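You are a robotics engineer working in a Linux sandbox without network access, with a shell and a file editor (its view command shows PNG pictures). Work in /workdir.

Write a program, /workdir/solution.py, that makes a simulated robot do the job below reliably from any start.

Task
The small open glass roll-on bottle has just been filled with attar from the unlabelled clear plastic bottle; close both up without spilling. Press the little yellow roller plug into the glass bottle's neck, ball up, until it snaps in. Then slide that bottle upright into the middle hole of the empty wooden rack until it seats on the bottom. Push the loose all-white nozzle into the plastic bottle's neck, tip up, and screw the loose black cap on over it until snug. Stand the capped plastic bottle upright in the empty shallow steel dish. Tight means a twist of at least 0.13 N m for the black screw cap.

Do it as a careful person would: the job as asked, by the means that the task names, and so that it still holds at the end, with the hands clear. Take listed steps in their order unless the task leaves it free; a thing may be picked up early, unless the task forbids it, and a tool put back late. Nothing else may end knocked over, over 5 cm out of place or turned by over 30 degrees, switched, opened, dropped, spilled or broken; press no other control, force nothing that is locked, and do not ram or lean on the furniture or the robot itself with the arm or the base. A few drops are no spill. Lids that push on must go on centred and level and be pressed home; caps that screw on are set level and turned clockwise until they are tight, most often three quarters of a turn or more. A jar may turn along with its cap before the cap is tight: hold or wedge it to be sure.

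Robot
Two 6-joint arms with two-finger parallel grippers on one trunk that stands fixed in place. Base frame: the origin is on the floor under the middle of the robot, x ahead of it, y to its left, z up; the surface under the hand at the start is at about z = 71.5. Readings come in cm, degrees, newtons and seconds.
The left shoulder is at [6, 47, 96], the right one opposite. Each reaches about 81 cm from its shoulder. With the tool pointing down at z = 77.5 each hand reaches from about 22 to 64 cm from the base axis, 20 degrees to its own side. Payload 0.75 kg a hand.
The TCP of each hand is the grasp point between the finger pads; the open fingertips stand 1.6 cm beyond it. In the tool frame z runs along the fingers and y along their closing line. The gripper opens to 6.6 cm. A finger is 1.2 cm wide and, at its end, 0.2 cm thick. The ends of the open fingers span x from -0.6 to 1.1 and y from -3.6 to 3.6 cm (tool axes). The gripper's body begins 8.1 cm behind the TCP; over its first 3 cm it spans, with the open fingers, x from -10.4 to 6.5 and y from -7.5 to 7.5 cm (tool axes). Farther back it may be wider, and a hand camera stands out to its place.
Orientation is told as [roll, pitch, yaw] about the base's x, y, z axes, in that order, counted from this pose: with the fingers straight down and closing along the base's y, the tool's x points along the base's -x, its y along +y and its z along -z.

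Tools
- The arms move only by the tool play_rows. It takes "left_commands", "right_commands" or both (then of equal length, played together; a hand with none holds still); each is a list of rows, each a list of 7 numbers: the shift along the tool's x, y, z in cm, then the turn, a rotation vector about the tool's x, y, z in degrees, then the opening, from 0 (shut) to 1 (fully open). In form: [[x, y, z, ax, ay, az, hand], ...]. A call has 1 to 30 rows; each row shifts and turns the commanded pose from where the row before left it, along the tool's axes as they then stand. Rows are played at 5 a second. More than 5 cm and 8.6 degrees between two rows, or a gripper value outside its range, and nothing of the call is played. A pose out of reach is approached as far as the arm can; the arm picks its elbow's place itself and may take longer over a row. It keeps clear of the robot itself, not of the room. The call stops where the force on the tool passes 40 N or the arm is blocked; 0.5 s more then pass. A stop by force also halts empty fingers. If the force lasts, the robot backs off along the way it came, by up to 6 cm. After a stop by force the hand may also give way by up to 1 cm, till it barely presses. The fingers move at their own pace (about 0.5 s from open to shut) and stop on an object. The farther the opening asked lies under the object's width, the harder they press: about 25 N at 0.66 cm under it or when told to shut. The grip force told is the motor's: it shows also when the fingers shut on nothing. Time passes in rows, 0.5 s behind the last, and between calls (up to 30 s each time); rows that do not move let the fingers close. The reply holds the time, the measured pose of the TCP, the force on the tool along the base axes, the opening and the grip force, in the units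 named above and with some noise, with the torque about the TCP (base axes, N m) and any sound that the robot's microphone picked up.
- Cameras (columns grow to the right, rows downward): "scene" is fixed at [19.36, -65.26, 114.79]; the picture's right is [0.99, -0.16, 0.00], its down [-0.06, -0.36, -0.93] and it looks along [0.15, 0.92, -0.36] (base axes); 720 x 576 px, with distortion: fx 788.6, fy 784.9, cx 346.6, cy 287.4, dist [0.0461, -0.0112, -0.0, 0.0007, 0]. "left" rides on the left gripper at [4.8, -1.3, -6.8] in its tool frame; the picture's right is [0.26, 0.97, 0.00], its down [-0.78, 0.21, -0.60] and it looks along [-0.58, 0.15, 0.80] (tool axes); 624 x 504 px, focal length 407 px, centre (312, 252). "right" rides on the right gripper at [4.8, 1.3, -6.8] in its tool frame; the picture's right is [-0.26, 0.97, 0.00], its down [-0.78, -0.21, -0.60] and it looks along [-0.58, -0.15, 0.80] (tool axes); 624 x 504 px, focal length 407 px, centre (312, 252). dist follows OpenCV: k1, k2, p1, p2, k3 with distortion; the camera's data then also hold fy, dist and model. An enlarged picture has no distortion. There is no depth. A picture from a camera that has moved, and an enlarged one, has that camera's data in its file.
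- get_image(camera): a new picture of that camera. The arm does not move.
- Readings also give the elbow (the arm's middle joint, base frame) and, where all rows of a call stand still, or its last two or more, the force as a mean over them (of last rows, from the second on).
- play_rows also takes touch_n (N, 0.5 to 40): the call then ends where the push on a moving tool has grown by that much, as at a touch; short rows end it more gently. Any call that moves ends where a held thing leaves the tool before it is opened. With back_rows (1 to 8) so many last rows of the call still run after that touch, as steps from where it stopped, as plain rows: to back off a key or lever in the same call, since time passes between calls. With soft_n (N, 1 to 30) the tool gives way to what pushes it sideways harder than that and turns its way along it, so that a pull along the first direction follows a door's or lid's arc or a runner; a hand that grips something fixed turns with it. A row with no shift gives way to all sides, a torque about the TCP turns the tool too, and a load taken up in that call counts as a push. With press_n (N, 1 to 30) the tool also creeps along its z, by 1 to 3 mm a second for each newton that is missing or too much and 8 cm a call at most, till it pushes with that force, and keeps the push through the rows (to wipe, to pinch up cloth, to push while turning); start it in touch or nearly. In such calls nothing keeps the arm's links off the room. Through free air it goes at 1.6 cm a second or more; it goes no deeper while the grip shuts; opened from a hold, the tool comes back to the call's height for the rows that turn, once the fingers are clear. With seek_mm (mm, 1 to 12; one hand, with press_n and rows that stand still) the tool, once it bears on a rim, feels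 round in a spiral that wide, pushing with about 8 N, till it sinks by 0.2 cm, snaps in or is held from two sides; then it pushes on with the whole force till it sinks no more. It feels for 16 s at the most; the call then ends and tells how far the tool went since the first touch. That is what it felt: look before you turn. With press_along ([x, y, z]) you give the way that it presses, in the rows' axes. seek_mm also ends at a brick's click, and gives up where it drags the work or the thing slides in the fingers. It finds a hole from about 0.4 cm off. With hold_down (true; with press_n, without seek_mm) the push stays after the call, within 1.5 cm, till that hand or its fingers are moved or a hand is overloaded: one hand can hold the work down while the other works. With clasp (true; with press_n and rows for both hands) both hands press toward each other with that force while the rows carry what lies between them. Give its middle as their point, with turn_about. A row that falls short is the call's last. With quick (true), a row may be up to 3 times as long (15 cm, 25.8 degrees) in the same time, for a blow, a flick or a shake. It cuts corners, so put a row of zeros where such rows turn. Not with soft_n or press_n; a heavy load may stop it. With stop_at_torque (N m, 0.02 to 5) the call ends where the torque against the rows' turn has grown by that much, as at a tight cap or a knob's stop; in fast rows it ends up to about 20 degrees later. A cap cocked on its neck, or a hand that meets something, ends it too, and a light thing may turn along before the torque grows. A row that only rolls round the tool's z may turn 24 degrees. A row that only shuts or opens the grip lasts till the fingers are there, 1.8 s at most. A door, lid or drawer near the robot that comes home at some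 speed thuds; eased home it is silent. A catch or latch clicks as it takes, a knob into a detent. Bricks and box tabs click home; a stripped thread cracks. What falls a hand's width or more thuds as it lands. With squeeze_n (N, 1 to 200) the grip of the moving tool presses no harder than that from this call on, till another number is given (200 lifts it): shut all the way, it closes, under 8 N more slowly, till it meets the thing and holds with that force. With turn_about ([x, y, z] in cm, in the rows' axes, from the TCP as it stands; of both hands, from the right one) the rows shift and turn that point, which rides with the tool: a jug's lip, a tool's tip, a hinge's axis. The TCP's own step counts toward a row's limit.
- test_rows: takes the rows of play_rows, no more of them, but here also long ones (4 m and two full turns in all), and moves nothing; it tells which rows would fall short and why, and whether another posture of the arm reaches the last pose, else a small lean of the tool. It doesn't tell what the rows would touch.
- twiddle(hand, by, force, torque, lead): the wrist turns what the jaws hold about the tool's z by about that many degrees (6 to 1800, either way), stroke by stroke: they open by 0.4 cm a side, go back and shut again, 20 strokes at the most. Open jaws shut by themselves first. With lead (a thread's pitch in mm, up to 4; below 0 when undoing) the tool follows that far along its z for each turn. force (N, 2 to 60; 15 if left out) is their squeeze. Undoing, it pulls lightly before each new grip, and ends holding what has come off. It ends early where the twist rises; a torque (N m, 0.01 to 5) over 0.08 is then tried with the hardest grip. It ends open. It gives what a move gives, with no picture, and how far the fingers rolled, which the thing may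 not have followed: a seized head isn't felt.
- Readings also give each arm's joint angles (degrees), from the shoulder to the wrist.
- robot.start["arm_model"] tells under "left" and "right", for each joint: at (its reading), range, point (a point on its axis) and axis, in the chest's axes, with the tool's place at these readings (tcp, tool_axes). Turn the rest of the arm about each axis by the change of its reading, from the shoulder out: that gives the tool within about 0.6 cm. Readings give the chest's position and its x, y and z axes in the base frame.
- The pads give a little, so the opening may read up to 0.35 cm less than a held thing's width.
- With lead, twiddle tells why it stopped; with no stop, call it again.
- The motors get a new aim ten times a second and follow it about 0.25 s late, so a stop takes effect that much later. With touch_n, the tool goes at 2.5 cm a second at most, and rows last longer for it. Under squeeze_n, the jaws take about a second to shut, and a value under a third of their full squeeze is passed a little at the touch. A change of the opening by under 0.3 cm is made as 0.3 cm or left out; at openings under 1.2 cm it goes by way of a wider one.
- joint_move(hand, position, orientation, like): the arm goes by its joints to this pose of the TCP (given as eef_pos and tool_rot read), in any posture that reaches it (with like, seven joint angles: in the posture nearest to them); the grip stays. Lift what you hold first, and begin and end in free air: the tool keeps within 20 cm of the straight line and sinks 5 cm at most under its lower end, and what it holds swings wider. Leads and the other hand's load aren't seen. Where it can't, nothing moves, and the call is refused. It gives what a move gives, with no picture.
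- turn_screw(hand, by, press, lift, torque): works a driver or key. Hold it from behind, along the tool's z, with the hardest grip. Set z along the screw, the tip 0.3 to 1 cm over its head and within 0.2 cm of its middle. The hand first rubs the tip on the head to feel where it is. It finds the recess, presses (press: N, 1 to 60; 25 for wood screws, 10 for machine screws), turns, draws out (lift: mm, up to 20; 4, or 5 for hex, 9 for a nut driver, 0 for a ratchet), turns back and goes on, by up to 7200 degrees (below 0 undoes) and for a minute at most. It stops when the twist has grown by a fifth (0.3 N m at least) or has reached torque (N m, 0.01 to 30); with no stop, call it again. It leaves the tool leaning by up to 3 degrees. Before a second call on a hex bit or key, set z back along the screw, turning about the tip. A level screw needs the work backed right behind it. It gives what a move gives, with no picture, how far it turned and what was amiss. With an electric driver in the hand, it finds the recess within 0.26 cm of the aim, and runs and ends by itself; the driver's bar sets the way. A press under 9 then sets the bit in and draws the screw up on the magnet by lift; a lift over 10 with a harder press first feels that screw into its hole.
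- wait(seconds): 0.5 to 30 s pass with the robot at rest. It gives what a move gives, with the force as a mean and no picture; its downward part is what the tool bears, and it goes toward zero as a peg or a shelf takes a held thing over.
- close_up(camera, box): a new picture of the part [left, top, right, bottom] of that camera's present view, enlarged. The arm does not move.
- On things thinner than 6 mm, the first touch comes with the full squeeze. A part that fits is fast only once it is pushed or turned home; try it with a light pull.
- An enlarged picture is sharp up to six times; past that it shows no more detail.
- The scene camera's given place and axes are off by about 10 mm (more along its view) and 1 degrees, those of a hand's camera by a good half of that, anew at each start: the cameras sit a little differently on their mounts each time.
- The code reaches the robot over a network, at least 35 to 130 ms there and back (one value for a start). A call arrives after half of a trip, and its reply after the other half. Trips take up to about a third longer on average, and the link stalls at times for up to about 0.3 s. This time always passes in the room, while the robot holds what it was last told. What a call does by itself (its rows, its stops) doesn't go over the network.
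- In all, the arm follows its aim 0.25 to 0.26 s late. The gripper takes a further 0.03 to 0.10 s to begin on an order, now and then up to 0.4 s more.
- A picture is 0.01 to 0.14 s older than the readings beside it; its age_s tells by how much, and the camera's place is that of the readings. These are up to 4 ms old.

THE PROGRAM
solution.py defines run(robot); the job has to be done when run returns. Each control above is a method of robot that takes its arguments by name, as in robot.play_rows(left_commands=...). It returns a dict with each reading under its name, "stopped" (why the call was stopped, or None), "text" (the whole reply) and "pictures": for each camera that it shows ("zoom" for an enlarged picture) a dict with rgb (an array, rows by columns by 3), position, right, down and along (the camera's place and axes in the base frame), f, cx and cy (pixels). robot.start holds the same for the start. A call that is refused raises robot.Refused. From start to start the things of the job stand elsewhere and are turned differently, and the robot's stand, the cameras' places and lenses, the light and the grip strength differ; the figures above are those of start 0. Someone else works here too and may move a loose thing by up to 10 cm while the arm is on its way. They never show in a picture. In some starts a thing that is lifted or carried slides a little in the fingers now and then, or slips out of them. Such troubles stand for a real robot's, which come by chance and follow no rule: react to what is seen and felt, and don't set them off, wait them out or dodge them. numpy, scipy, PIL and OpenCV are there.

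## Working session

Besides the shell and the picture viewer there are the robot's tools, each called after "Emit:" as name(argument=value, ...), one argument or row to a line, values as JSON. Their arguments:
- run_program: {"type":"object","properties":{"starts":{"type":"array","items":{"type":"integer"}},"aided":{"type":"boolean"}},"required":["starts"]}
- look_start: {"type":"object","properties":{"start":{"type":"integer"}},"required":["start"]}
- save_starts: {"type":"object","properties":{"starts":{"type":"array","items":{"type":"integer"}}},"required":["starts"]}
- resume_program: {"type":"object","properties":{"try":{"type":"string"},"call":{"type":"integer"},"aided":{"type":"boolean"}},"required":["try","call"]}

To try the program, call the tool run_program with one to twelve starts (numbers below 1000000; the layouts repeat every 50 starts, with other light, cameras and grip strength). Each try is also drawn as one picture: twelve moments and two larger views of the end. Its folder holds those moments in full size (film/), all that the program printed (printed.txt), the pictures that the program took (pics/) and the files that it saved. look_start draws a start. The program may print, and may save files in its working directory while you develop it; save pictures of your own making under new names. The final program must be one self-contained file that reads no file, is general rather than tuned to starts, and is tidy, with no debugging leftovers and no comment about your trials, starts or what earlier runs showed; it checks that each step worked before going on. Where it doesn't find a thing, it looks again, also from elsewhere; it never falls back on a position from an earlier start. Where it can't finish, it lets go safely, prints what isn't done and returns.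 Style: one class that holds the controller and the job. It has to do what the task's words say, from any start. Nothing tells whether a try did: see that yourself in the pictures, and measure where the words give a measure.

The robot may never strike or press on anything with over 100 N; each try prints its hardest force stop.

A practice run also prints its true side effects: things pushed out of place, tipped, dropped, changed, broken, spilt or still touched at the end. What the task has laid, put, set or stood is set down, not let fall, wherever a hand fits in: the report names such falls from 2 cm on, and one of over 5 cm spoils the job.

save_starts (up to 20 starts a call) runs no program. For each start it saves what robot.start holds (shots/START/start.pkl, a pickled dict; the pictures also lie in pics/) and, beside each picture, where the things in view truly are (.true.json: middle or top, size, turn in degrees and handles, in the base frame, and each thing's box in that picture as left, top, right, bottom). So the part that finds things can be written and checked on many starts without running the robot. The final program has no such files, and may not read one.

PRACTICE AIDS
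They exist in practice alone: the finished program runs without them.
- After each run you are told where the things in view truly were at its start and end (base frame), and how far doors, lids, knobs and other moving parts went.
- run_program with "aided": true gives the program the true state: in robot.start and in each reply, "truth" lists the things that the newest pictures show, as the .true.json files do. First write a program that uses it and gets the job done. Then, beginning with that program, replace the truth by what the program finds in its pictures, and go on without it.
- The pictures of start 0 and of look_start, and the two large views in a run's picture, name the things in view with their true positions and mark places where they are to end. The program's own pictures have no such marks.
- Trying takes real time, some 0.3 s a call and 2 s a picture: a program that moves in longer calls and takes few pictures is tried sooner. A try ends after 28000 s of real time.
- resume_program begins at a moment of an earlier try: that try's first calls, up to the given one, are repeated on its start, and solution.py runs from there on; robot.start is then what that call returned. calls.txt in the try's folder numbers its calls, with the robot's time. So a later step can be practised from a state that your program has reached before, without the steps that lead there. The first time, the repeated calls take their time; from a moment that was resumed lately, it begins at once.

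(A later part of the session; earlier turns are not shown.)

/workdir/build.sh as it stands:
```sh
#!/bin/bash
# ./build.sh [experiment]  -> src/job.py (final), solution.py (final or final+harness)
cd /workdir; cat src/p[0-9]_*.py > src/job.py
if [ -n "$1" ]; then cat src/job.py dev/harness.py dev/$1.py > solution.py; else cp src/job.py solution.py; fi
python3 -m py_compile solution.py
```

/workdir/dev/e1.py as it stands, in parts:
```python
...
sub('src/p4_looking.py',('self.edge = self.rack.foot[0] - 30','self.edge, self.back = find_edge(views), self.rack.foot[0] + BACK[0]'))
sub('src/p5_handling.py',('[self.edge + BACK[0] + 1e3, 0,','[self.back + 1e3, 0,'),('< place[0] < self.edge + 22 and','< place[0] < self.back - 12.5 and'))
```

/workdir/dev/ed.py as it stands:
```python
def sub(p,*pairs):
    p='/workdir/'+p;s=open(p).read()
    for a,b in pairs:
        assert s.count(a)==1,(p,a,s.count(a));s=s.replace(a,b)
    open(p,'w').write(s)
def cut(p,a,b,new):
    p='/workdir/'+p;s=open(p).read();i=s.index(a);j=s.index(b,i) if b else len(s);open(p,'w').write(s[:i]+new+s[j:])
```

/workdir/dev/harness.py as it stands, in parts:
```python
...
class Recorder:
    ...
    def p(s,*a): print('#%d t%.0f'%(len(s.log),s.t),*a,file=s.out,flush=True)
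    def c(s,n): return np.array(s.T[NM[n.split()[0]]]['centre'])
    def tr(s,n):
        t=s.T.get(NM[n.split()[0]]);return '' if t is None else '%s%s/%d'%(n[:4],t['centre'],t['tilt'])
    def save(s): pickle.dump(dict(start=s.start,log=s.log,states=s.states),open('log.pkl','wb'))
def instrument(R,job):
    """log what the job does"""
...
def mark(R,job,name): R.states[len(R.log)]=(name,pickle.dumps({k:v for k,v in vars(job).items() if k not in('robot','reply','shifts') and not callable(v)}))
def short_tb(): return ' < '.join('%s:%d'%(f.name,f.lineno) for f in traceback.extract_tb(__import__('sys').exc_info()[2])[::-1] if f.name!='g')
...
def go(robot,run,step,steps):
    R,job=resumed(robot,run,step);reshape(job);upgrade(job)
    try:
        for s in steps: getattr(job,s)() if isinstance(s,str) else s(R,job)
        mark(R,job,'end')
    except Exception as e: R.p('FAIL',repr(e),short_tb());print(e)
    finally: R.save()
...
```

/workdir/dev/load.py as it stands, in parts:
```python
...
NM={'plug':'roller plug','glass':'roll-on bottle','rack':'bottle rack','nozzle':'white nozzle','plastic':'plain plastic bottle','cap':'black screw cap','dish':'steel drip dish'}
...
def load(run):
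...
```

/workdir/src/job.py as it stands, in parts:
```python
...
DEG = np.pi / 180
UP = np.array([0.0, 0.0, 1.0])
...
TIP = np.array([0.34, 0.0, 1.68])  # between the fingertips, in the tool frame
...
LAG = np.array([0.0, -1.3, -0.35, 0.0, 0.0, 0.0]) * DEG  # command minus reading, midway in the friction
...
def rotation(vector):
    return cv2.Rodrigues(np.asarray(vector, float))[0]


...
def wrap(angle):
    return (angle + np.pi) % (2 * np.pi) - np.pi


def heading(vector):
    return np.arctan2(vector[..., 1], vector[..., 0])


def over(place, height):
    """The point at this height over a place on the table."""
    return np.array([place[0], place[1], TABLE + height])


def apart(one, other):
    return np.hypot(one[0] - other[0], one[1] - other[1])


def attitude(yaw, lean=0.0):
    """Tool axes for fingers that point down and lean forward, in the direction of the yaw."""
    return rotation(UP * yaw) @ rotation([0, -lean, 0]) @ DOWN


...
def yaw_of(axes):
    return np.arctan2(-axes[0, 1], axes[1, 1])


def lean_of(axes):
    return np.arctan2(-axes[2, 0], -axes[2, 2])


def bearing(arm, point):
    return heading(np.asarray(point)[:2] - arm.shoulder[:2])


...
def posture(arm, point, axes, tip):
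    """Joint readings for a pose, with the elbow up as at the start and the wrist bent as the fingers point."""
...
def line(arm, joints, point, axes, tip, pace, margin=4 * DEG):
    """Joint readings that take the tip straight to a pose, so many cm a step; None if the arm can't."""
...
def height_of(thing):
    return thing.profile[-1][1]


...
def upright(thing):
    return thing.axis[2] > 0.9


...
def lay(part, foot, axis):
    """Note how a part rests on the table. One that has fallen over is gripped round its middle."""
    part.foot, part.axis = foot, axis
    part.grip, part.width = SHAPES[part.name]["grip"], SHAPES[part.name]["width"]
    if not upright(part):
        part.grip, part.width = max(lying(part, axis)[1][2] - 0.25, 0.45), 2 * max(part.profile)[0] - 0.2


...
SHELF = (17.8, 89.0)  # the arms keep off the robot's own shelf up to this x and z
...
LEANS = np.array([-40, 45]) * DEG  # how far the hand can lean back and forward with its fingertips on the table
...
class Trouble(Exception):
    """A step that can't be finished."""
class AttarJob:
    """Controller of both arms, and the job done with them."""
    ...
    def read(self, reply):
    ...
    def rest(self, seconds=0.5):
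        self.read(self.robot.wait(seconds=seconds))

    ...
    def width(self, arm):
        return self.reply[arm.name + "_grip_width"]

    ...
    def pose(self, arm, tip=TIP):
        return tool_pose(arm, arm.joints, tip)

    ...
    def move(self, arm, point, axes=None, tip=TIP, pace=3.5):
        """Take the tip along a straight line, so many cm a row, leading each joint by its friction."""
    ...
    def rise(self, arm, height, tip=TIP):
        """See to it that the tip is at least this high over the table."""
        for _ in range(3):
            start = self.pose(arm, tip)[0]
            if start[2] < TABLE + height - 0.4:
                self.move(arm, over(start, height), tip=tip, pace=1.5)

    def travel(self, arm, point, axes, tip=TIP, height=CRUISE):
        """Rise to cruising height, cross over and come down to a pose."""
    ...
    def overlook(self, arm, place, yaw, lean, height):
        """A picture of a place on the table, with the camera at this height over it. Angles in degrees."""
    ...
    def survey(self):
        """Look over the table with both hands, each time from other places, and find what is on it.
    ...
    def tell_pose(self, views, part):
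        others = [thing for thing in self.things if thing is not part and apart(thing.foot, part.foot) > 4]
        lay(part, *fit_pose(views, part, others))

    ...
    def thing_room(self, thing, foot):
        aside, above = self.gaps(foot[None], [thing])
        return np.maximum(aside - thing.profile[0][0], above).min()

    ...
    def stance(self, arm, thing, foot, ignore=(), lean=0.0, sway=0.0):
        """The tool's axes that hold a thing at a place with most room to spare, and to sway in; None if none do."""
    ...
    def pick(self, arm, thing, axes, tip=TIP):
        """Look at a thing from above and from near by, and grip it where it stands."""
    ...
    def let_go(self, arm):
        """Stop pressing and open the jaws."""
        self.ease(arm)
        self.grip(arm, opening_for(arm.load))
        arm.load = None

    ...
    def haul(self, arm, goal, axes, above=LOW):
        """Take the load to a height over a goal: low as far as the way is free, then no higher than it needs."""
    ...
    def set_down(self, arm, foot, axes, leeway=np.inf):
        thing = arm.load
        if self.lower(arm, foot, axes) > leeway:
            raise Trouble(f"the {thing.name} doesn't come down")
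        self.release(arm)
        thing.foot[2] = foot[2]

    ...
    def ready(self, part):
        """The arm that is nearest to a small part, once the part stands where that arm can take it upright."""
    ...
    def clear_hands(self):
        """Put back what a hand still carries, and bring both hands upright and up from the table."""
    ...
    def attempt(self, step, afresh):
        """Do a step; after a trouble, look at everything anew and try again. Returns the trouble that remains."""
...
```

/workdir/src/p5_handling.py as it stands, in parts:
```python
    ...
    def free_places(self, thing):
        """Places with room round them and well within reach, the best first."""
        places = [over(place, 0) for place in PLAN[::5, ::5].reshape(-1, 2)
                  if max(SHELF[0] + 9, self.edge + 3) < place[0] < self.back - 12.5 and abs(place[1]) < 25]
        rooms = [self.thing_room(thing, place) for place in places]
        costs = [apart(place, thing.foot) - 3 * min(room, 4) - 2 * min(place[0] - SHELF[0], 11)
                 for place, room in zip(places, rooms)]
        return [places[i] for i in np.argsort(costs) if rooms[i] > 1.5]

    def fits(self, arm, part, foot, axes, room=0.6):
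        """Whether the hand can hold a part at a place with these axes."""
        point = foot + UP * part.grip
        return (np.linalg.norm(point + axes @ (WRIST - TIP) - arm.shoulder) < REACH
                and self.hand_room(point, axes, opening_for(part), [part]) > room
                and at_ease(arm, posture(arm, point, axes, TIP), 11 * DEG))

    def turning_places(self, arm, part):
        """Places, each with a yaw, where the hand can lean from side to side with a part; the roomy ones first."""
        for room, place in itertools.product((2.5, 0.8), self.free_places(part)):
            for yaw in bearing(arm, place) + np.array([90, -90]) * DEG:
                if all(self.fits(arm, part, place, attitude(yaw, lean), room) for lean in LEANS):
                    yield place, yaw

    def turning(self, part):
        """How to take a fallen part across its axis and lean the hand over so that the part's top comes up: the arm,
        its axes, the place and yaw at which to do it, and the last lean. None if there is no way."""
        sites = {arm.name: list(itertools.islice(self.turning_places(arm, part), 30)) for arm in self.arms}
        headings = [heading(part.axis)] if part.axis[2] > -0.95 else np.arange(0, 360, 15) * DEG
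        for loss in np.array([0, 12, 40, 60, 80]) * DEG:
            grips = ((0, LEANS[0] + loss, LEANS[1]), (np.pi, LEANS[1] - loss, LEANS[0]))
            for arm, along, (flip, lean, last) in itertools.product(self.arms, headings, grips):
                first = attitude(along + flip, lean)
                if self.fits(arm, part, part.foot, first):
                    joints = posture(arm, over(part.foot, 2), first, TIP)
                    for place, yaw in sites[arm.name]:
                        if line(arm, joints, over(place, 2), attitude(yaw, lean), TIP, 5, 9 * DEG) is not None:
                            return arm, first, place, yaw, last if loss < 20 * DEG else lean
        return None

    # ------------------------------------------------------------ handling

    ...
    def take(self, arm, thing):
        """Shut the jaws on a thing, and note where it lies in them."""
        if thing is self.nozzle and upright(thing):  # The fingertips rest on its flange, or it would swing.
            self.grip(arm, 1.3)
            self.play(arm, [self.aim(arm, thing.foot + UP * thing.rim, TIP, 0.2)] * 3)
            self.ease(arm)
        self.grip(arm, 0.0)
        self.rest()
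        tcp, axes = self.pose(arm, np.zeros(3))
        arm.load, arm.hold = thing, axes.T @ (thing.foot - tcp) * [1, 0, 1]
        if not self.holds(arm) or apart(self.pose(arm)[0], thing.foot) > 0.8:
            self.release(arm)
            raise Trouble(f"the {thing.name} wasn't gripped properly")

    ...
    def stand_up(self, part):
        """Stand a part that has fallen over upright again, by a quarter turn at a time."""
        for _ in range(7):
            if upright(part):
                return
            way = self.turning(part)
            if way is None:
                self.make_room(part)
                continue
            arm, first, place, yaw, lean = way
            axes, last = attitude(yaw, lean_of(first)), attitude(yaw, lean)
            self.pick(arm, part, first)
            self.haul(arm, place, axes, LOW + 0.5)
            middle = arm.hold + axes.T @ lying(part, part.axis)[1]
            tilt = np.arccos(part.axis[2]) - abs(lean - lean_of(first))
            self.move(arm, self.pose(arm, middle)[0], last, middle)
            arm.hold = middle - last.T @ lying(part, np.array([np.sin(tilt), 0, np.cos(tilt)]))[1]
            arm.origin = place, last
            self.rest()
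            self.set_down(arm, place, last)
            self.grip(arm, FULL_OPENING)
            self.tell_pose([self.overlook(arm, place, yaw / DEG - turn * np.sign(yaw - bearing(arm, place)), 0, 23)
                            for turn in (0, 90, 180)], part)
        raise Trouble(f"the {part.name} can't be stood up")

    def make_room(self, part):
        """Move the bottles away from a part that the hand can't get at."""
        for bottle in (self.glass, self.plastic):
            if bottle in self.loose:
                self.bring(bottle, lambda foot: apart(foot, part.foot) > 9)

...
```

```bash
cd /workdir/dev; python3 - <<'EOF'
from ed import sub,cut
cut('src/p5_handling.py','    def turning(self, part):','    # ------------------------------------------------------------ handling',
'''    def turning(self, part, room):
        """How to take a fallen part across its axis and lean the hand over so that the part's top comes up; failing
        that, how to take it any way round and just carry it into the open. Returns the arm, its axes, the place and
        yaw to go to, and the last lean; None if the hand hasn't so much room."""
        sites = {arm.name: list(itertools.islice(self.turning_places(arm, part), 30)) for arm in self.arms}
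        headings = [heading(part.axis)] if part.axis[2] > -0.95 else np.arange(0, 360, 15) * DEG
        grips = [grip for loss in (0, 12 * DEG) for along in headings
                 for grip in ((along, LEANS[0] + loss, LEANS[1]), (along + np.pi, LEANS[1] - loss, LEANS[0]))]
        grips += [(headings[0] + (skew + flip) * DEG, lean * DEG, lean * DEG) for skew, lean, flip
                  in itertools.product((0, 20, -20, 40, -40, 60, -60, 80, -80), (0, 20, -20, 40, -35), (0, 180))]
        for (along, lean, last), arm in itertools.product(grips, self.arms):
            first = attitude(along, lean)
            if self.fits(arm, part, part.foot, first, room):
                joints = posture(arm, over(part.foot, 2), first, TIP)
                for place, yaw in sites[arm.name]:
                    if line(arm, joints, over(place, 2), attitude(yaw, lean), TIP, 5, 9 * DEG) is not None:
                        return arm, first, place, yaw, last
        return None

''')
sub('src/p5_handling.py',
("""            way = self.turning(part)
            if way is None:
                self.make_room(part)
                continue
""","""            way = self.turning(part, 0.6)
            if way is None:
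                self.make_room(part)
                way = next(filter(None, (self.turning(part, room) for room in (0.6, 0.2, -0.2, -0.6))), None)
            if way is None:
                raise Trouble(f"there is no room for the hand at the {part.name}")
"""),
("""        self.grip(arm, 0.0)
        self.rest()
        tcp, axes""","""        self.grip(arm, 0.0)
        self.rest()
        if not upright(thing):  # It may have been taken by its ends.
            thing.width = max(thing.width, self.width(arm))
        tcp, axes"""))
EOF
cd ..; ./build.sh; cd dev; cat > fall.py <<'EOF'
from load import *
import json
L=json.load(open('/workdir/layouts.json'));D=pickle.load(open('/workdir/runs/038_start209/log.pkl','rb'))
rng=np.random.default_rng(1)
from collections import Counter
C=Counter()
for k in sys.argv[2:]:
  for _ in range(14):
    j=AttarJob(SimpleNamespace(start=D['start']));t0=time.time()
    for n in NM: getattr(j,n).foot=over(L[k][n],0)
    j.rack.yaw=np.pi/2;j.edge=j.rack.foot[0]-30;j.back=j.rack.foot[0]+4.5
    part=getattr(j,sys.argv[1]);r=max(part.profile)[0];a=rng.uniform(0,6.28);mode=rng.integers(2)
    gap=rng.choice([0,.5,1.0])
    if mode: f=j.rack.foot+[-2.6-r-gap,rng.uniform(-9,9),0]
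    else: b=rng.uniform(1.8,4.2);f=j.dish.foot+(4.6+r+gap)*np.array([np.cos(b),np.sin(b),0])
    lay(part,f,np.array([np.cos(a),np.sin(a),0]))
    res=None
    for room in (.6,.2,-.2,-.6):
        w=j.turning(part,room)
        if w: res=(room,w[0].name,'skew %d lean %d'%(wrap(2*(yaw_of(w[1])-a))/2/DEG,lean_of(w[1])/DEG));break
    C['rack' if mode else 'dish',gap,res and res[0]]+=1
    if not res: print(k,'rack' if mode else 'dish',gap,f[:2].round(1),res,'%.0fs'%(time.time()-t0),'bottles',apart(f,j.glass.foot).round(1),apart(f,j.plastic.foot).round(1))
for k in sorted(C,key=str): print(k,C[k])
EOF
time python3 fall.py plug 48 1 7 13 27
```

```text
7 rack 0.5 [44.3  5.5] None 10s bottles 4.6 23.8
13 rack 0.0 [44.8 -0.6] None 6s bottles 19.3 12.3
27 dish 0.0 [44.8 -3.2] None 9s bottles 20.7 8.7
27 dish 0.5 [43.5 -5.1] None 9s bottles 20.5 8.2
('dish', np.float64(0.0), -0.2) 5
('dish', np.float64(0.0), -0.6) 3
('dish', np.float64(0.0), None) 1
('dish', np.float64(0.5), -0.2) 3
('dish', np.float64(0.5), 0.2) 9
('dish', np.float64(0.5), None) 1
('dish', np.float64(1.0), -0.2) 2
('dish', np.float64(1.0), 0.2) 4
('dish', np.float64(1.0), 0.6) 5
('rack', np.float64(0.0), -0.2) 1
('rack', np.float64(0.0), -0.6) 12
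('rack', np.float64(0.0), None) 1
('rack', np.float64(0.5), -0.2) 5
('rack', np.float64(0.5), -0.6) 3
('rack', np.float64(0.5), 0.2) 4
('rack', np.float64(0.5), None) 1
('rack', np.float64(1.0), -0.2) 1
('rack', np.float64(1.0), 0.2) 4
('rack', np.float64(1.0), 0.6) 5
real	6m24.070s
user	6m24.111s
sys	0m0.060s
```

Emit:
save_starts(
  starts=[1248],
)

```text
shots/1248: start.pkl, pics/000_scene.true.json, pics/000_right.true.json, pics/000_left.true.json
```

```bash
cd /workdir; cat > dev/x_i.py <<'EOF'
def run(robot):
    R=Recorder(robot);R.start=pickle.load(open('/workdir/shots/1248/start.pkl','rb'));job=AttarJob(R);job.read(robot.start);instrument(R,job)
    for a in job.arms: a.command=a.joints+LAG
    try:
        job.clear_hands();job.survey();job.left.origin=(job.plug.foot,attitude(0))
        job.attempt(job.plug_glass,True);mark(R,job,'end');R.p('END',*[R.tr(n) for n in NM])
    except Exception as e: R.p('FAIL',repr(e),short_tb());print(repr(e))
    finally: R.save()
EOF
./build.sh x_i
```

```text
(no output)
```

Emit:
resume_program(
  try="073_start1248",
  call=129,
  aided=true,
)

```text
start 1248: the program ran to its end; ended at 634 s after 362 calls; force stops 0; side effects: none; picture: runs/075_start1248/film.png
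truly, at the start (base frame, cm): roller plug middle [38.0, 16.0, 72.3], turned -90.0 degrees; roll-on bottle middle [28.9, 5.9, 74.8], turned 3.0 degrees; third rack hole top [48.0, 16.0, 72.3], turned -90.0 degrees; plain plastic bottle middle [23.6, -1.9, 76.1], turned -132.0 degrees; steel drip dish middle [44.5, -1.0, 72.4], turned -90.0 degrees; black screw cap middle [33.0, -6.0, 72.8], turned -90.0 degrees; white nozzle middle [33.0, 20.0, 72.6], turned -90.0 degrees; tester card middle [53.0, -9.0, 71.5], turned -95.0 degrees; small glass beaker middle [54.0, -23.0, 74.4], turned -90.0 degrees; bottle rack middle [48.0, 16.0, 73.0], turned -90.0 degrees; felt pen middle [51.4, 31.1, 71.9], turned 8.0 degrees; small steel funnel middle [64.0, -18.5, 73.5], turned -90.0 degrees
truly, at the end (base frame, cm): roller plug middle [28.8, 6.1, 78.1], turned -44.0 degrees; roll-on bottle middle [28.8, 6.1, 74.8], turned -7.0 degrees; third rack hole top [48.0, 16.0, 72.3], turned -90.0 degrees; plain plastic bottle middle [23.6, -1.9, 76.1], turned -132.0 degrees; steel drip dish middle [44.5, -1.0, 72.4], turned -90.0 degrees; black screw cap middle [33.0, -6.0, 72.8], turned -90.0 degrees; white nozzle middle [33.0, 20.0, 72.6], turned -90.0 degrees; bottle rack middle [48.0, 16.0, 73.0], turned -90.0 degrees; tester card middle [31.0, -45.0, 71.5], turned -90.0 degrees; tester card middle [53.0, -9.0, 71.5], turned -95.0 degrees; felt pen middle [51.4, 31.1, 71.9], turned 8.0 degrees; kitchen scale tare button middle [49.9, -56.0, 73.4], slid to -0.0 (shut 0.0, open 0.2); sponge middle [56.0, -34.5, 72.8]; small glass beaker middle [54.0, -23.0, 74.4], turned -90.0 degrees; syringe plunger middle [58.4, 30.4, 72.4], slid to -0.0 (shut 0.0, open 5.8); syringe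 middle [58.5, 32.2, 72.4], turned -96.0 degrees
truly, parts that move: syringe plunger slides from 0 (shut) to 58 (open) mm: -0 at the start, -0 to -0 on the way, -0 at the end; kitchen scale tare button slides from 0 (shut) to 2 (open) mm: -0 at the start, -0 to -0 on the way, -0 at the end
```

```bash
cd /workdir; cut -c1-190 runs/074_start1248/o.txt | grep -vE "settle|play lower|play ease" | head -70
```

```text
cut: runs/074_start1248/o.txt: No such file or directory
```

```bash
cd /workdir; cut -c1-170 runs/075_start1248/o.txt | grep -vE "settle|play lower|play ease|measure" | head -60
```

```text
#0 t0 clear_hands
#0 t0 survey
#100 t284 calibrate 0.15 [32, 27] max sigma [1.1, 1.8]
#100 t284 stock dish [0.17 0.12] plug [-0.06  0.31] nozz [0.19 0.09] cap [0.27 0.1 ]
#100 t284 calibrate 0.57 [72, 71] max sigma [1.0, 1.5]
#100 t284 calibrate 0.55 [72, 71] max sigma [1.0, 1.5]
#100 t284 stock dish [0.27 0.05] plug [-0.08  0.19] nozz [0.2  0.01] cap [ 0.33 -0.01] plas [ 0.39 -0.06] glas [ 0.25 -0.03]
#100 t284 clear_hands
#100 t284 survey
#202 t419    rack [ 0.03 -0.11  0.  ] [5, 5, 0, 0, 5, 1, 4, 3, 0, 0, 5, 5, 5, 5, 5, 5, 3, 5, 2, 1, 4, 0, 2, 4] rack[48.0, 16.0, 73.0]/0
#202 t419 stock dish [0.27 0.04] plug [-0.08  0.31] nozz [0.22 0.02] cap [ 0.34 -0.  ] plas [ 0.36 -0.06] glas [ 0.26 -0.03]
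#202 t419 pose plug [44.   16.17 71.5 ] tilt 80 head 100 plug[43.8, 16.0, 72.1]/80
#202 t419 pose nozzle [33.29 20.02 71.5 ] tilt 0 head 0 nozz[33.0, 20.0, 72.6]/0
#202 t419 pose cap [33.27 -6.   71.5 ] tilt 0 head 0 cap[33.0, -6.0, 72.8]/0
#202 t419 plug_glass
#202 t419 stand_up plug
#202 t419 pick left plug yaw180/lean35
#212 t445   /take  [44.   16.11 71.5 ] hold[-0.06 -0.    2.04] plug[43.8, 16.0, 72.1]/80 w1.47 F[1.1, 0.0, -0.4] Mz-0.01
#212 t445 haul left [38.  24.  71.5] yaw-126/lean35 1.70
#217 t452 set_down left [38.  24.  71.5] yaw-126/lean35
#224 t459   /release  [37.94 24.33 74.7 ]  w3.46 F[6.4, -10.4, -10.5] Mz-0.03
#238 t476 pose plug [37.81 24.14 71.5 ] tilt 100 head 150 plug[37.7, 24.1, 72.1]/80
#238 t476 pick left plug yaw-30/lean0
#255 t498   /take  [37.77 24.08 71.5 ] hold[0.43 0.   2.16] plug[37.7, 24.0, 72.2]/82 w1.07 F[-5.4, 4.1, -0.5] Mz0.03
#255 t498 haul left [38.  24.  71.5] yaw-126/lean0 1.70
#259 t504 set_down left [38.  24.  71.5] yaw-126/lean0
#267 t512   /release  [37.73 24.06 74.68]  w3.07 F[6.9, -5.9, -9.8] Mz-0.00
#281 t529 pose plug [37.86 24.   71.5 ] tilt 90 head 50 plug[37.7, 24.0, 72.1]/80
#281 t529 pick left plug yaw50/lean40
#291 t543   /take  [37.86 24.   71.5 ] hold[ 0.13 -0.    2.08] plug[37.7, 23.9, 72.1]/80 w1.05 F[-2.3, 1.3, 0.1] Mz0.02
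#291 t543 haul left [38.  24.  71.5] yaw-126/lean40 1.70
#295 t556 !!SLID plug -0.69 [37.55 23.47 73.63] hold[ 0.13 -0.    2.08] plug[37.8, 24.0, 73.6]/4 w1.07 F[-10.3, 1.8, 5.9] Mz-0.04
#296 t557 !!SLID plug 0.78 [37.93 23.97 72.85] hold[1.12 0.   2.2 ] plug[37.8, 24.0, 73.6]/4 w1.07 F[-9.5, 1.7, 5.3] Mz-0.07
#296 t557 set_down left [38.  24.  71.5] yaw-126/lean45
#302 t563   /release  [37.41 24.11 75.11]  w3.07 F[11.4, -5.0, -10.2] Mz0.03
#316 t581 pose plug [37.51 24.23 71.5 ] tilt 0 head 0 plug[37.4, 24.2, 72.3]/0
#316 t581 pick left plug yaw-36/lean0
#345 t608   /take  [37.53 24.26 71.5 ] hold[0.4  0.   2.84] plug[37.4, 24.2, 72.3]/0 w0.86 F[-1.8, 1.9, -0.7] Mz0.05
#345 t608 enter left glass bottle yaw-61/lean0 0.35
#345 t608 haul left [29.88  4.58 71.5 ] yaw-61/lean0 7.80
#353 t619     play twist_in [29.16  5.98 78.67] hold[0.4  0.   2.84] plug[28.9, 6.0, 79.5]/1 w0.86 F[-6.9, 13.4, 2.1] Mz0.02
#354 t620     play twist_in [29.13  6.02 78.45] hold[0.4  0.   2.84] plug[28.9, 6.0, 79.3]/1 w0.86 F[-5.0, 9.5, 3.7] Mz0.05
#355 t623     play twist_in [29.09  5.94 78.05] hold[0.4  0.   2.84] plug[28.8, 5.9, 78.9]/3 w0.84 F[-2.9, 6.9, 7.8] Mz0.06
#356 t626     play twist_in [29.23  5.96 77.97] hold[0.4  0.   2.84] plug[28.9, 6.0, 78.9]/13 w0.88 F[-2.4, 4.5, 7.0] Mz0.02
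#357 t629     play twist_in [29.1   5.89 77.58] hold[0.4  0.   2.84] plug[28.8, 5.9, 78.4]/12 w0.86 F[-1.3, 1.3, 6.5] Mz0.03
#358 t630     play press_in [29.07  5.97 77.34] hold[0.4  0.   2.84] plug[28.8, 5.9, 78.2]/2 w0.86 F[1.1, -0.9, 9.4] Mz0.12
#359 t631    TEXT None heard: snap
#359 t631     play press_in [29.07  6.06 77.21] hold[0.4  0.   2.84] plug[28.8, 6.0, 78.1]/1 w0.86 F[-2.5, 4.7, 18.8] Mz0.04
#362 t634   /release  [29.03  6.02 80.22]  w2.88 F[0.9, -1.4, -9.8] Mz-0.01
#362 t634 END plug[28.8, 6.1, 78.1]/0 glas[28.8, 6.1, 74.8]/0 rack[48.0, 16.0, 73.0]/0 nozz[33.0, 20.0, 72.6]/0 plas[23.6, -1.9, 76.1]/0 cap[33.0, -6.0, 72.8]/0 dish[44.5
```

```bash
cd /workdir; cat > dev/x_j.py <<'EOF'
def corner(name,where,yaw0):
  def f(R,job):
    part=getattr(job,name);a=job.left if name!='cap' else job.right
    place,yaw=next(job.turning_places(a,part));A=attitude(yaw,LEANS[0])
    job.pick(a,part,job.stance(a,part,part.foot,lean=0));job.haul(a,place,attitude(yaw),1.5);job.set_down(a,place,attitude(yaw))
    job.pick(a,part,A);job.haul(a,place,A,2);mid=a.hold+A.T@(UP*height_of(part)/2);job.move(a,job.pose(a,mid)[0],attitude(yaw,LEANS[1]),mid);a.hold=mid
    job.move(a,over(place,max(part.profile)[0]+.25),tip=mid,pace=.5);job.let_go(a);job.rise(a,5);job.rest(2);R.p('laid',R.tr(name))
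    f0=R.c(name);lay(part,over(f0,0),rotation(UP*yaw)@[1,0,0]);r=max(part.profile)[0]
    goal=job.rack.foot+[-2.6-r,-2,0] if where=='rack' else job.dish.foot+(4.4+r)*np.array([-.8,.6,0])
    way=np.array([1.,0,0]) if where=='rack' else np.array([.8,-.6,0])
    job.tell_pose([job.overlook(a,part.foot,bearing(a,part.foot)/DEG+t,0,23) for t in (0,90,-90)],part)
    B=attitude(heading(part.axis)+np.pi*(abs(wrap(heading(part.axis)-bearing(a,part.foot)))>np.pi/2))
    job.pick(a,part,B);job.haul(a,goal-way*3,attitude(heading(way)+yaw0),1.5);job.set_down(a,goal-way*3,attitude(heading(way)+yaw0));job.rise(a,6)
    C=attitude(heading(way),30*DEG);job.grip(a,0.6);f0=over(R.c(name),0);job.travel(a,over(f0-way*(r+1.8),0.4),C,height=6)
    for k in range(12):
      left=(goal-R.c(name))@way
      if left<.15: break
      job.move(a,over(job.pose(a)[0]+way*min(left,.8)+((R.c(name)-job.pose(a)[0])@np.cross(UP,way))*np.cross(UP,way),.4),C,pace=.3)
    job.rise(a,8);job.rest(1);R.p('cornered',R.tr(name),'goal',goal,R.tr(where))
    job.attempt(lambda: job.ready(part),True);R.p('END',*[R.tr(n) for n in NM])
  return f
def run(robot): go(robot,'057_start449','plug_glass',[corner('plug','rack',np.pi/2),corner('plug','dish',np.pi/2),corner('nozzle','rack',0.5),corner('plug','rack',0.0)])
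EOF
./build.sh x_j
```

```text
(no output)
```

Emit:
resume_program(
  try="057_start449",
  call=106,
  aided=true,
)

```text
start 449: the program ran to its end; ended at 128 s after 0 calls; force stops 0; side effects: none; picture: runs/076_start449/film.png
truly, at the start (base frame, cm): roller plug middle [33.0, 16.0, 72.3], turned -90.0 degrees; roll-on bottle middle [33.9, 12.8, 74.8], turned 144.0 degrees; third rack hole top [43.0, 16.0, 72.3], turned -90.0 degrees; plain plastic bottle middle [32.3, -12.1, 76.1], turned 92.0 degrees; steel drip dish middle [39.5, -1.0, 72.4], turned -90.0 degrees; white nozzle middle [28.0, 20.0, 72.6], turned -90.0 degrees; bottle rack middle [43.0, 16.0, 73.0], turned -90.0 degrees; black screw cap middle [28.0, -6.0, 72.8], turned -90.0 degrees; felt pen middle [46.4, 31.1, 71.9], turned 8.0 degrees; syringe plunger middle [53.4, 30.4, 72.4], slid to -0.0 (shut 0.0, open 5.8); syringe middle [53.6, 32.2, 72.4], turned -96.0 degrees; tester card middle [48.0, -9.0, 71.5], turned -95.0 degrees; small glass beaker middle [49.0, -23.0, 74.4], turned -90.0 degrees; gold cap middle [45.0, 55.2, 73.0], turned -90.0 degrees
truly, at the end (base frame, cm): roller plug middle [33.0, 16.0, 72.3], turned -90.0 degrees; roll-on bottle middle [33.9, 12.8, 74.8], turned 144.0 degrees; third rack hole top [43.0, 16.0, 72.3], turned -90.0 degrees; plain plastic bottle middle [32.3, -12.1, 76.1], turned 92.0 degrees; steel drip dish middle [39.5, -1.0, 72.4], turned -90.0 degrees; white nozzle middle [28.0, 20.0, 72.6], turned -90.0 degrees; tester card middle [26.0, -45.0, 71.5], turned -90.0 degrees; black screw cap middle [28.0, -6.0, 72.8], turned -90.0 degrees; bottle rack middle [43.0, 16.0, 73.0], turned -90.0 degrees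; kitchen scale tare button middle [44.9, -56.0, 73.4], slid to -0.0 (shut 0.0, open 0.2); sponge middle [51.0, -34.5, 72.8]; small glass beaker middle [49.0, -23.0, 74.4], turned -90.0 degrees; kitchen scale middle [53.5, -50.5, 72.4], turned -90.0 degrees; felt pen middle [46.4, 31.1, 71.9], turned 8.0 degrees; syringe plunger middle [53.4, 30.4, 72.4], slid to -0.0 (shut 0.0, open 5.8); syringe middle [53.6, 32.2, 72.4], turned -96.0 degrees
truly, parts that move: syringe plunger slides from 0 (shut) to 58 (open) mm: -0 at the start, -0 to -0 on the way, -0 at the end; kitchen scale tare button slides from 0 (shut) to 2 (open) mm: -0 at the start, -0 to -0 on the way, -0 at the end
```

```bash
cd /workdir; f=$(ls -d runs/*_start449 | tail -1); awk '/cornered/{f=1} f||/laid|FAIL/{print} /END/{f=0}' $f/o.txt | cut -c1-210 | grep -E "laid|FAIL|cornered|pose (plug|nozzle)|pick|/take|TROUB|END|MOVED|TEXT" | head -70
```

```text
#106 t0 FAIL StopIteration() f:1616 < go:1592
```

```bash
cd /workdir; ./build.sh; cd dev; cat > sites.py <<'EOF'
from load import *
import json
L=json.load(open('/workdir/layouts.json'));D=pickle.load(open('/workdir/runs/038_start209/log.pkl','rb'))
for k in (sys.argv[1:] or L):
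    j=AttarJob(SimpleNamespace(start=D['start']));t0=time.time()
    for n in NM: getattr(j,n).foot=over(L[k][n],0)
    j.rack.yaw=np.pi/2;j.edge=j.rack.foot[0]-30;j.back=j.rack.foot[0]+4.5;o=[]
    for part in (j.plug,j.cap):
        lay(part,part.foot,np.array([1.,0,0]))
        o.append([len(list(itertools.islice(j.turning_places(a,part),6))) for a in j.arms]);lay(part,part.foot,UP)
    if min(map(min,o))<6: print(k,j.rack.foot[:2],o,'%.0fs'%(time.time()-t0))
EOF
time python3 sites.py
```

```text
1 [53.  6.] [[4, 6], [6, 6]] 4s
3 [48.  6.] [[5, 6], [6, 6]] 3s
4 [48.  6.] [[4, 6], [6, 6]] 3s
6 [48. 16.] [[0, 5], [1, 6]] 4s
10 [48. 16.] [[6, 0], [6, 0]] 3s
11 [48. 16.] [[6, 0], [6, 0]] 2s
19 [48.  6.] [[1, 6], [5, 6]] 3s
21 [48. 11.] [[0, 6], [0, 6]] 3s
23 [48. 16.] [[6, 0], [6, 1]] 2s
25 [48. 16.] [[6, 0], [6, 1]] 2s
30 [48. 16.] [[6, 0], [6, 0]] 2s
31 [53. 16.] [[6, 0], [6, 0]] 2s
32 [48. 11.] [[0, 6], [0, 6]] 3s
34 [48. 16.] [[6, 4], [6, 6]] 2s
35 [53.  6.] [[4, 6], [6, 6]] 3s
38 [48. 16.] [[6, 0], [6, 1]] 2s
42 [48.  6.] [[0, 6], [3, 6]] 2s
45 [48.  6.] [[5, 6], [6, 6]] 2s
48 [48. 16.] [[6, 4], [6, 6]] 2s
49 [43. 16.] [[0, 0], [0, 0]] 2s
real	2m3.396s
user	2m3.520s
sys	0m0.040s
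```

```bash
cd /workdir/dev; grep -n "PLAN" ../src/*.py | head; cat > sites2.py <<'EOF'
from load import *
import json
L=json.load(open('/workdir/layouts.json'));D=pickle.load(open('/workdir/runs/038_start209/log.pkl','rb'))
for k in (sys.argv[1:] or L):
    j=AttarJob(SimpleNamespace(start=D['start']));t0=time.time()
    for n in NM: getattr(j,n).foot=over(L[k][n],0)
    j.rack.yaw=np.pi/2;j.edge=j.rack.foot[0]-30;j.back=j.rack.foot[0]+4.5;part=j.plug;lay(part,part.foot,np.array([1.,0,0]))
    print(k,{n:L[k][n][:2] for n in NM});print('   y=36 ... -30')
    for x in range(int(j.rack.foot[0])-7,24,-2):
        s=''
        for y in range(36,-31,-2):
            p=over([x,y],0);c=0
            for b,a in ((1,j.right),(2,j.left)):
                if j.thing_room(part,p)>1.5 and any(all(j.fits(a,part,p,attitude(yaw,l),.8) for l in LEANS) for yaw in bearing(a,p)+np.array([90,-90])*DEG): c+=b
            s+='.RLB'[c]
        print(x,s)
EOF
python3 sites2.py 49 10 21 6
```

```text
../src/job.py:313:PLAN = np.stack(np.meshgrid(np.arange(14, 72, CELL), np.arange(-44, 44, CELL)), -1)  # the table that is searched
../src/job.py:448:    return sample(image, pixels(view, np.dstack([PLAN, np.full(PLAN.shape[:2], TABLE + height)])))
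../src/job.py:460:    near = np.linalg.norm(PLAN - view.eye[:2], axis=-1) < 1.5 * (view.eye[2] - TABLE)
../src/job.py:474:        found.append((PLAN[best], scores[best]))
../src/job.py:475:        scores[np.linalg.norm(PLAN - PLAN[best], axis=-1) < spacing] = -9
../src/job.py:483:    return PLAN[0, np.argmin(np.cumsum(votes.sum(0))), 0]
../src/job.py:1010:        places = [over(place, 0) for place in PLAN[::5, ::5].reshape(-1, 2)
../src/p2_vision.py:116:PLAN = np.stack(np.meshgrid(np.arange(14, 72, CELL), np.arange(-44, 44, CELL)), -1)  # the table that is searched
../src/p2_vision.py:251:    return sample(image, pixels(view, np.dstack([PLAN, np.full(PLAN.shape[:2], TABLE + height)])))
../src/p2_vision.py:263:    near = np.linalg.norm(PLAN - view.eye[:2], axis=-1) < 1.5 * (view.eye[2] - TABLE)
49 {'plug': [33.0, 16.0], 'glass': [33.9, 12.8], 'rack': [43.0, 16.0], 'nozzle': [28.0, 20.0], 'plastic': [32.3, -12.1], 'cap': [28.0, -6.0], 'dish': [39.5, -1.0]}
   y=36 ... -30
36 LLL...............................
34 LLLLL...........................RR
32 LLLLLL..........................RR
30 LLL...............................
28 ..................................
26 ..................................
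10 {'plug': [38.0, 16.0], 'glass': [33.2, 14.2], 'rack': [48.0, 16.0], 'nozzle': [33.0, 20.0], 'plastic': [26.3, -7.6], 'cap': [33.0, -6.0], 'dish': [44.5, -1.0]}
   y=36 ... -30
41 LLLL.............................R
39 LLL.........................RRRRRR
37 LL..........................RRRRRR
35 LLLLL.......................RRRRRR
33 LLLLL........................RRRRR
31 LLLLL........................RRRRR
29 ..................................
27 ..................................
25 ..................................
21 {'plug': [38.0, 11.0], 'glass': [29.8, 4.6], 'rack': [48.0, 11.0], 'nozzle': [33.0, 15.0], 'plastic': [33.0, -17.7], 'cap': [33.0, -11.0], 'dish': [44.5, -6.0]}
   y=36 ... -30
41 LLLL..............................
39 LLLLL.LL..........................
37 LLLLLLLLL.........................
35 LLLLLLLL..........................
33 LLLLLLLL..........................
31 LLLLLLLL..........................
29 ..................................
27 ..................................
25 ..................................
6 {'plug': [38.0, 16.0], 'glass': [41.3, 7.1], 'rack': [48.0, 16.0], 'nozzle': [33.0, 20.0], 'plastic': [31.4, -12.8], 'cap': [33.0, -6.0], 'dish': [44.5, -1.0]}
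   y=36 ... -30
41 LLLL.............................R
39 LLLLLL.........................RRR
37 LL.LLLL.........................RR
35 LLLLLL..........................RR
33 LLLLL...........................RR
31 LLLLLL...........................R
29 ..................................
27 ..................................
25 ..................................
```

```bash
cd /workdir/dev; sed -n 248,300p ../src/p2_vision.py; python3 - <<'EOF'
import pickle,numpy as np
for run,rack in (('057_start449',(43,16)),('067_start1109',(53,6))):
    D=pickle.load(open('/workdir/runs/%s/log.pkl'%run,'rb'));P=[list(r['pictures'].values())[0] for n,kw,r in D['log'][:104] if n=='get_image']
    print(run,len(P),'dy=24..-50')
    for dx in (-8,-12,-16):
        s=''
        for dy in range(24,-51,-2):
            p=np.array([rack[0]+dx,rack[1]+dy,72.]);c=0
            for v in P:
                d=p-v['position'];z=d@v['along'];u=v['cx']+v['f']*(d@v['right'])/z;w=v['cy']+v['f']*(d@v['down'])/z
                c+= z>0 and 15<u<610 and 15<w<300 and np.hypot(*d[:2])<-1.5*d[2]
            s+='%3d'%c
        print(dx,s)
EOF
```

```text
def plan_view(view, image, height):
    """A picture as if seen straight from above, true for what lies at this height."""
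    return sample(image, pixels(view, np.dstack([PLAN, np.full(PLAN.shape[:2], TABLE + height)])))


def ring_kernel(radius):
    size = int(radius / CELL + 0.5)
    kernel = np.zeros((2 * size + 1,) * 2, np.uint8)
    kernel[tuple(np.rint(size + radius / CELL * CIRCLE[:, :2].T).astype(int))] = 1
    return kernel


def blob_map(view, clear, name, height, inner, outer):
    """How much brighter than its surroundings each place is, and where that can be told."""
    near = np.linalg.norm(PLAN - view.eye[:2], axis=-1) < 1.5 * (view.eye[2] - TABLE)
    seen = (near & (plan_view(view, clear, height) > 0.99)).astype(np.float32)
    plan = plan_view(view, channel(view, name, 1.5), height)
    core = cv2.filter2D(plan, -1, ring_kernel(inner) / ring_kernel(inner).sum())
    soft = cv2.blur(plan * seen, (5, 5)) / (cv2.blur(seen, (5, 5)) + 1e-3)
    around = cv2.dilate(soft * seen - 9 * (1 - seen), ring_kernel(outer))
    seen = cv2.erode(seen, ring_kernel(0.8 * inner + 0.4))
    return seen * (core - around), seen


def peaks(scores, count, spacing):
    scores, found = scores.copy(), []
    for _ in range(count):
        best = np.unravel_index(scores.argmax(), scores.shape)
        found.append((PLAN[best], scores[best]))
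        scores[np.linalg.norm(PLAN - PLAN[best], axis=-1) < spacing] = -9
    return found


def find_edge(views):
    """The x of the table's front edge: from there on, most of what the views show has the colour of wood."""
    votes = sum(np.sign(0.15 - plan_view(view, channel(view, "pale", 1.5), 0)) * plan_view(view, view.clear, 0)
                for view in views)
    return PLAN[0, np.argmin(np.cumsum(votes.sum(0))), 0]


def find_holes(view, rack):
    """The rack's holes from right to left, as a row of evenly spaced dark blobs; None unless all of them show."""
    scores = blob_map(view, view.clear, "-green", height_of(rack), 0.4, 1.8)[0]
    spots = np.array(sorted((place for place, score in peaks(scores, 12, 2.0) if score > 0.45), key=lambda p: p[1]))
    for one, other in itertools.combinations(spots, 2):
        gaps = np.linalg.norm(np.linspace(one, other, len(rack.spread))[:, None] - spots, axis=-1)
        if abs(apart(one, other) / np.ptp(rack.spread) - 1) < 0.2 and gaps.min(1).max() < 0.8:
            return np.array([over(spot, height_of(rack)) for spot in spots[gaps.argmin(1)]])
    return None


def find_thing(views, thing, others):
057_start449 24 dy=24..-50
-8   0  0  2  3  5  6  6  8  9 12 14 15 15 17 18 21 22 22 20 21 19 18 18 17 14 12 11 10  9  8  6  6  4  3  3  3  2  2
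-12   0  0  1  3  4  4  5  6 10 12 13 14 17 19 20 20 21 21 20 19 19 19 17 16 15 13 12 10  8  7  6  5  3  3  3  2  2  2
-16   0  0  1  3  3  5  6  7  9 10 10 12 14 16 17 16 16 19 19 18 17 17 15 15 14 13 11  9  9  7  7  4  4  2  2  2  2  2
067_start1109 24 dy=24..-50
-8   3  5  7  7  9  9 10 11 12 13 14 16 16 17 17 17 17 16 15 15 15 14 11  9  9  8  6  6  4  3  2  2  2  2  1  1  0  0
-12   2  5  6  7  9  9 11 11 13 13 16 18 20 19 18 19 18 19 18 16 16 16 14 11 10  7  7  6  5  3  2  2  1  1  1  1  0  0
-16   2  5  6  8  8  9 10 10 11 12 14 17 16 18 18 19 20 18 16 16 15 14 13 12  9  9  9  7  7  5  4  2  2  2  2  2  2  1
```

```bash
cd /workdir/dev; (python3 plan.py | sed 's/ [0-9]*s$//' > /tmp/plan_old.txt); python3 - <<'EOF'
from ed import sub
sub('src/p5_handling.py',
('''        """Places with room round them and well within reach, the best first."""''','''        """Places with room round them, within reach and in a survey's view, the best first."""'''),
("""                  if max(SHELF[0] + 9, self.edge + 3) < place[0] < self.back - 12.5 and abs(place[1]) < 25]""",
"""                  if max(SHELF[0] + 9, self.edge + 3) < place[0] < self.back - 12.5
                  and -42 < place[1] - self.rack.foot[1] < 19]"""))
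EOF
cd ..; ./build.sh; cd dev; (python3 sites.py > /tmp/sites.txt &) ; python3 plan.py | sed 's/ [0-9]*s$//' > /tmp/plan_new.txt; diff /tmp/plan_old.txt /tmp/plan_new.txt; grep -c TROUBLE /tmp/plan_new.txt; sleep 45; cat /tmp/sites.txt
```

```text
0
```

```bash
cd /workdir; while pgrep -f sites.py >/dev/null; do sleep 5; done; cat /tmp/sites.txt; wc -l /tmp/plan_new.txt; ./build.sh x_j
```

```text
6 [48. 16.] [[2, 6], [3, 6]] 4s
21 [48. 11.] [[1, 6], [1, 6]] 4s
32 [48. 11.] [[4, 6], [4, 6]] 4s
42 [48.  6.] [[0, 6], [3, 6]] 5s
49 [43. 16.] [[0, 6], [0, 6]] 3s
50 /tmp/plan_new.txt
```

Emit:
resume_program(
  try="057_start449",
  call=106,
  aided=true,
)

```text
start 449: the program ran to its end; ended at 151 s after 25 calls; force stops 0; side effects: none; picture: runs/077_start449/film.png
truly, at the start (base frame, cm): roller plug middle [33.0, 16.0, 72.3], turned -90.0 degrees; roll-on bottle middle [33.9, 12.8, 74.8], turned 144.0 degrees; third rack hole top [43.0, 16.0, 72.3], turned -90.0 degrees; plain plastic bottle middle [32.3, -12.1, 76.1], turned 92.0 degrees; steel drip dish middle [39.5, -1.0, 72.4], turned -90.0 degrees; white nozzle middle [28.0, 20.0, 72.6], turned -90.0 degrees; bottle rack middle [43.0, 16.0, 73.0], turned -90.0 degrees; black screw cap middle [28.0, -6.0, 72.8], turned -90.0 degrees; felt pen middle [46.4, 31.1, 71.9], turned 8.0 degrees; syringe plunger middle [53.4, 30.4, 72.4], slid to -0.0 (shut 0.0, open 5.8); syringe middle [53.6, 32.2, 72.4], turned -96.0 degrees; tester card middle [48.0, -9.0, 71.5], turned -95.0 degrees; small glass beaker middle [49.0, -23.0, 74.4], turned -90.0 degrees; gold cap middle [45.0, 55.2, 73.0], turned -90.0 degrees
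truly, at the end (base frame, cm): roller plug middle [33.1, 17.4, 72.3], turned -100.0 degrees; roll-on bottle middle [33.9, 12.8, 74.8], turned 144.0 degrees; third rack hole top [43.0, 16.0, 72.3], turned -90.0 degrees; plain plastic bottle middle [32.3, -12.1, 76.1], turned 92.0 degrees; steel drip dish middle [39.5, -1.0, 72.4], turned -90.0 degrees; white nozzle middle [28.0, 20.0, 72.6], turned -90.0 degrees; bottle rack middle [43.0, 16.0, 73.0], turned -90.0 degrees; felt pen middle [46.4, 31.1, 71.9], turned 8.0 degrees; syringe plunger middle [53.4, 30.4, 72.4], slid to -0.0 (shut 0.0, open 5.8); syringe middle [53.6, 32.2, 72.4], turned -96.0 degrees; black screw cap middle [28.0, -6.0, 72.8], turned -90.0 degrees; tester card middle [26.0, -45.0, 71.5], turned -90.0 degrees; tester card middle [48.0, -9.0, 71.5], turned -95.0 degrees; kitchen scale tare button middle [44.9, -56.0, 73.4], slid to -0.0 (shut 0.0, open 0.2); sponge middle [51.0, -34.5, 72.8]; small glass beaker middle [49.0, -23.0, 74.4], turned -90.0 degrees
truly, parts that move: syringe plunger slides from 0 (shut) to 58 (open) mm: -0 at the start, -0 to -0 on the way, -0 at the end; kitchen scale tare button slides from 0 (shut) to 2 (open) mm: -0 at the start, -0 to -0 on the way, -0 at the end
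the plug slipped from the fingers
```

```bash
cd /workdir; f=$(ls -d runs/*_start449 | tail -1); echo $f; awk '/cornered/{f=1} f||/laid|FAIL/{print} /END/{f=0}' $f/o.txt | cut -c1-210 | grep -E "laid|FAIL|cornered|pose (plug|nozzle)|pick|/take|TROUB|END|MOVED|TEXT" | head -70
```

```text
runs/077_start449
#131 t151 FAIL Trouble('the plug slipped from the fingers') check_hold:1121 < move:726 < travel:796 < haul:1140 < f:1618 < go:1593
```

```bash
cd /workdir; sed -i "s/057_start449/056_start373/" dev/x_j.py; ./build.sh x_j
```

```text
(no output)
```

Emit:
resume_program(
  try="056_start373",
  call=102,
  aided=true,
)

```text
start 373: the program ran to its end; ended at 1048 s after 678 calls; force stops 0; side effects: none; picture: runs/078_start373/film.png
truly, at the start (base frame, cm): roller plug middle [38.0, 16.0, 72.3], turned -90.0 degrees; roll-on bottle middle [29.5, 11.3, 74.8], turned 102.0 degrees; third rack hole top [48.0, 16.0, 72.3], turned -90.0 degrees; plain plastic bottle middle [30.3, 2.8, 76.1], turned 95.0 degrees; steel drip dish middle [44.5, -1.0, 72.4], turned -90.0 degrees; black screw cap middle [33.0, -6.0, 72.8], turned -90.0 degrees; white nozzle middle [33.0, 20.0, 72.6], turned -90.0 degrees; tester card middle [53.0, -9.0, 71.5], turned -95.0 degrees; small glass beaker middle [54.0, -23.0, 74.4], turned -90.0 degrees; bottle rack middle [48.0, 16.0, 73.0], turned -90.0 degrees; felt pen middle [51.4, 31.1, 71.9], turned 8.0 degrees; syringe plunger middle [58.4, 30.3, 72.4], slid to -0.0 (shut 0.0, open 5.8); syringe middle [58.6, 32.2, 72.4], turned -96.0 degrees; small steel funnel middle [64.0, -18.5, 73.5], turned -90.0 degrees; sponge middle [56.0, -34.5, 72.8]; gold cap middle [50.0, 55.2, 73.0], turned -90.0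 degrees
truly, at the end (base frame, cm): roller plug middle [44.9, 14.3, 72.1], turned -144.0 degrees; roll-on bottle middle [29.5, 11.3, 74.8], turned 102.0 degrees; third rack hole top [48.2, 16.0, 72.3], turned -89.0 degrees; plain plastic bottle middle [30.3, 2.8, 76.1], turned 95.0 degrees; steel drip dish middle [44.5, -1.0, 72.4], turned -90.0 degrees; white nozzle middle [33.0, 20.0, 72.6], turned -90.0 degrees; tester card middle [31.0, -45.0, 71.5], turned -90.0 degrees; kitchen scale tare button middle [49.9, -56.0, 73.4], slid to -0.0 (shut 0.0, open 0.2); bottle rack middle [48.2, 16.0, 73.0], turned -89.0 degrees; sponge middle [56.0, -34.5, 72.8]; black screw cap middle [33.0, -6.0, 72.8], turned -90.0 degrees; small glass beaker middle [54.0, -23.0, 74.4], turned -90.0 degrees; kitchen scale middle [58.5, -50.5, 72.4], turned -90.0 degrees; felt pen middle [52.0, 30.8, 71.9], turned 49.0 degrees
truly, parts that move: syringe plunger slides from 0 (shut) to 58 (open) mm: -0 at the start, -0 to -0 on the way, -0 at the end; kitchen scale tare button slides from 0 (shut) to 2 (open) mm: -0 at the start, -0 to -0 on the way, -0 at the end; atomiser button slides from 0 (shut) to 6 (open) mm: -0 at the start, -0 to -0 on the way, -0 at the end
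Trouble: the left hand bears on something.
Trouble: the left hand bears on something.
Trouble: the left hand bears on something.
Trouble: the plug wasn't gripped properly.
Trouble: there is no room for the hand at the plug.
there is no room for the hand at the plug
```

```bash
cd /workdir; f=$(ls -d runs/*_start373 | tail -1); echo $f; awk '/cornered/{f=1} f||/laid|FAIL/{print} /END/{f=0}' $f/o.txt | cut -c1-210 | grep -E "laid|FAIL|cornered|pose (plug|nozzle)|pick|/take|TROUB|END|MOVED|TEXT" | head -70
```

```text
runs/078_start373
#155 t190 laid plug[31.8, 28.4, 72.1]/80
#205 t266 cornered plug[44.9, 14.3, 72.1]/80 goal [44.99 13.77 71.5 ] rack[48.2, 16.0, 73.0]/0
#308 t398 pose plug [51.46 31.2  71.5 ] tilt 90 head 90 plug[44.9, 14.3, 72.1]/80
#308 t398 pose nozzle [33.32 19.82 71.5 ] tilt 0 head 0 nozz[33.0, 20.0, 72.6]/0
#308 t398 pick left plug yaw10/lean20
#427 t561 pose plug [51.41 31.55 71.5 ] tilt 115 head -60 plug[44.9, 14.3, 72.1]/80
#427 t561 pose nozzle [33.26 19.78 71.5 ] tilt 0 head 0 nozz[33.0, 20.0, 72.6]/0
#427 t561 pick left plug yaw-160/lean20
#542 t724 pose plug [51.39 30.05 71.5 ] tilt 115 head -50 plug[44.9, 14.3, 72.1]/80
#542 t724 pose nozzle [33.31 19.82 71.5 ] tilt 0 head 0 nozz[33.0, 20.0, 72.6]/0
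#542 t724 pick left plug yaw10/lean20
#662 t887 pose plug [50.85 31.42 71.5 ] tilt 115 head -60 plug[44.9, 14.3, 72.1]/80
#662 t887 pose nozzle [33.25 19.81 71.5 ] tilt 0 head 0 nozz[33.0, 20.0, 72.6]/0
#662 t887 pick left plug yaw-40/lean40
#780 t1048 pose plug [54.07 28.83 71.5 ] tilt 90 head -30 plug[44.9, 14.3, 72.1]/80
#780 t1048 pose nozzle [33.31 19.82 71.5 ] tilt 0 head 0 nozz[33.0, 20.0, 72.6]/0
#780 t1048 END plug[44.9, 14.3, 72.1]/80 glas[29.5, 11.3, 74.8]/0 rack[48.2, 16.0, 73.0]/0 nozz[33.0, 20.0, 72.6]/0 plas[30.3, 2.8, 76.1]/0 cap[33.0, -6.0, 72.8]/0 dish[44.5, -1.0, 72.4]/0
#780 t1048 FAIL Trouble('there is no room for the hand at the plug') pick:1065 < f:1618 < go:1593
```

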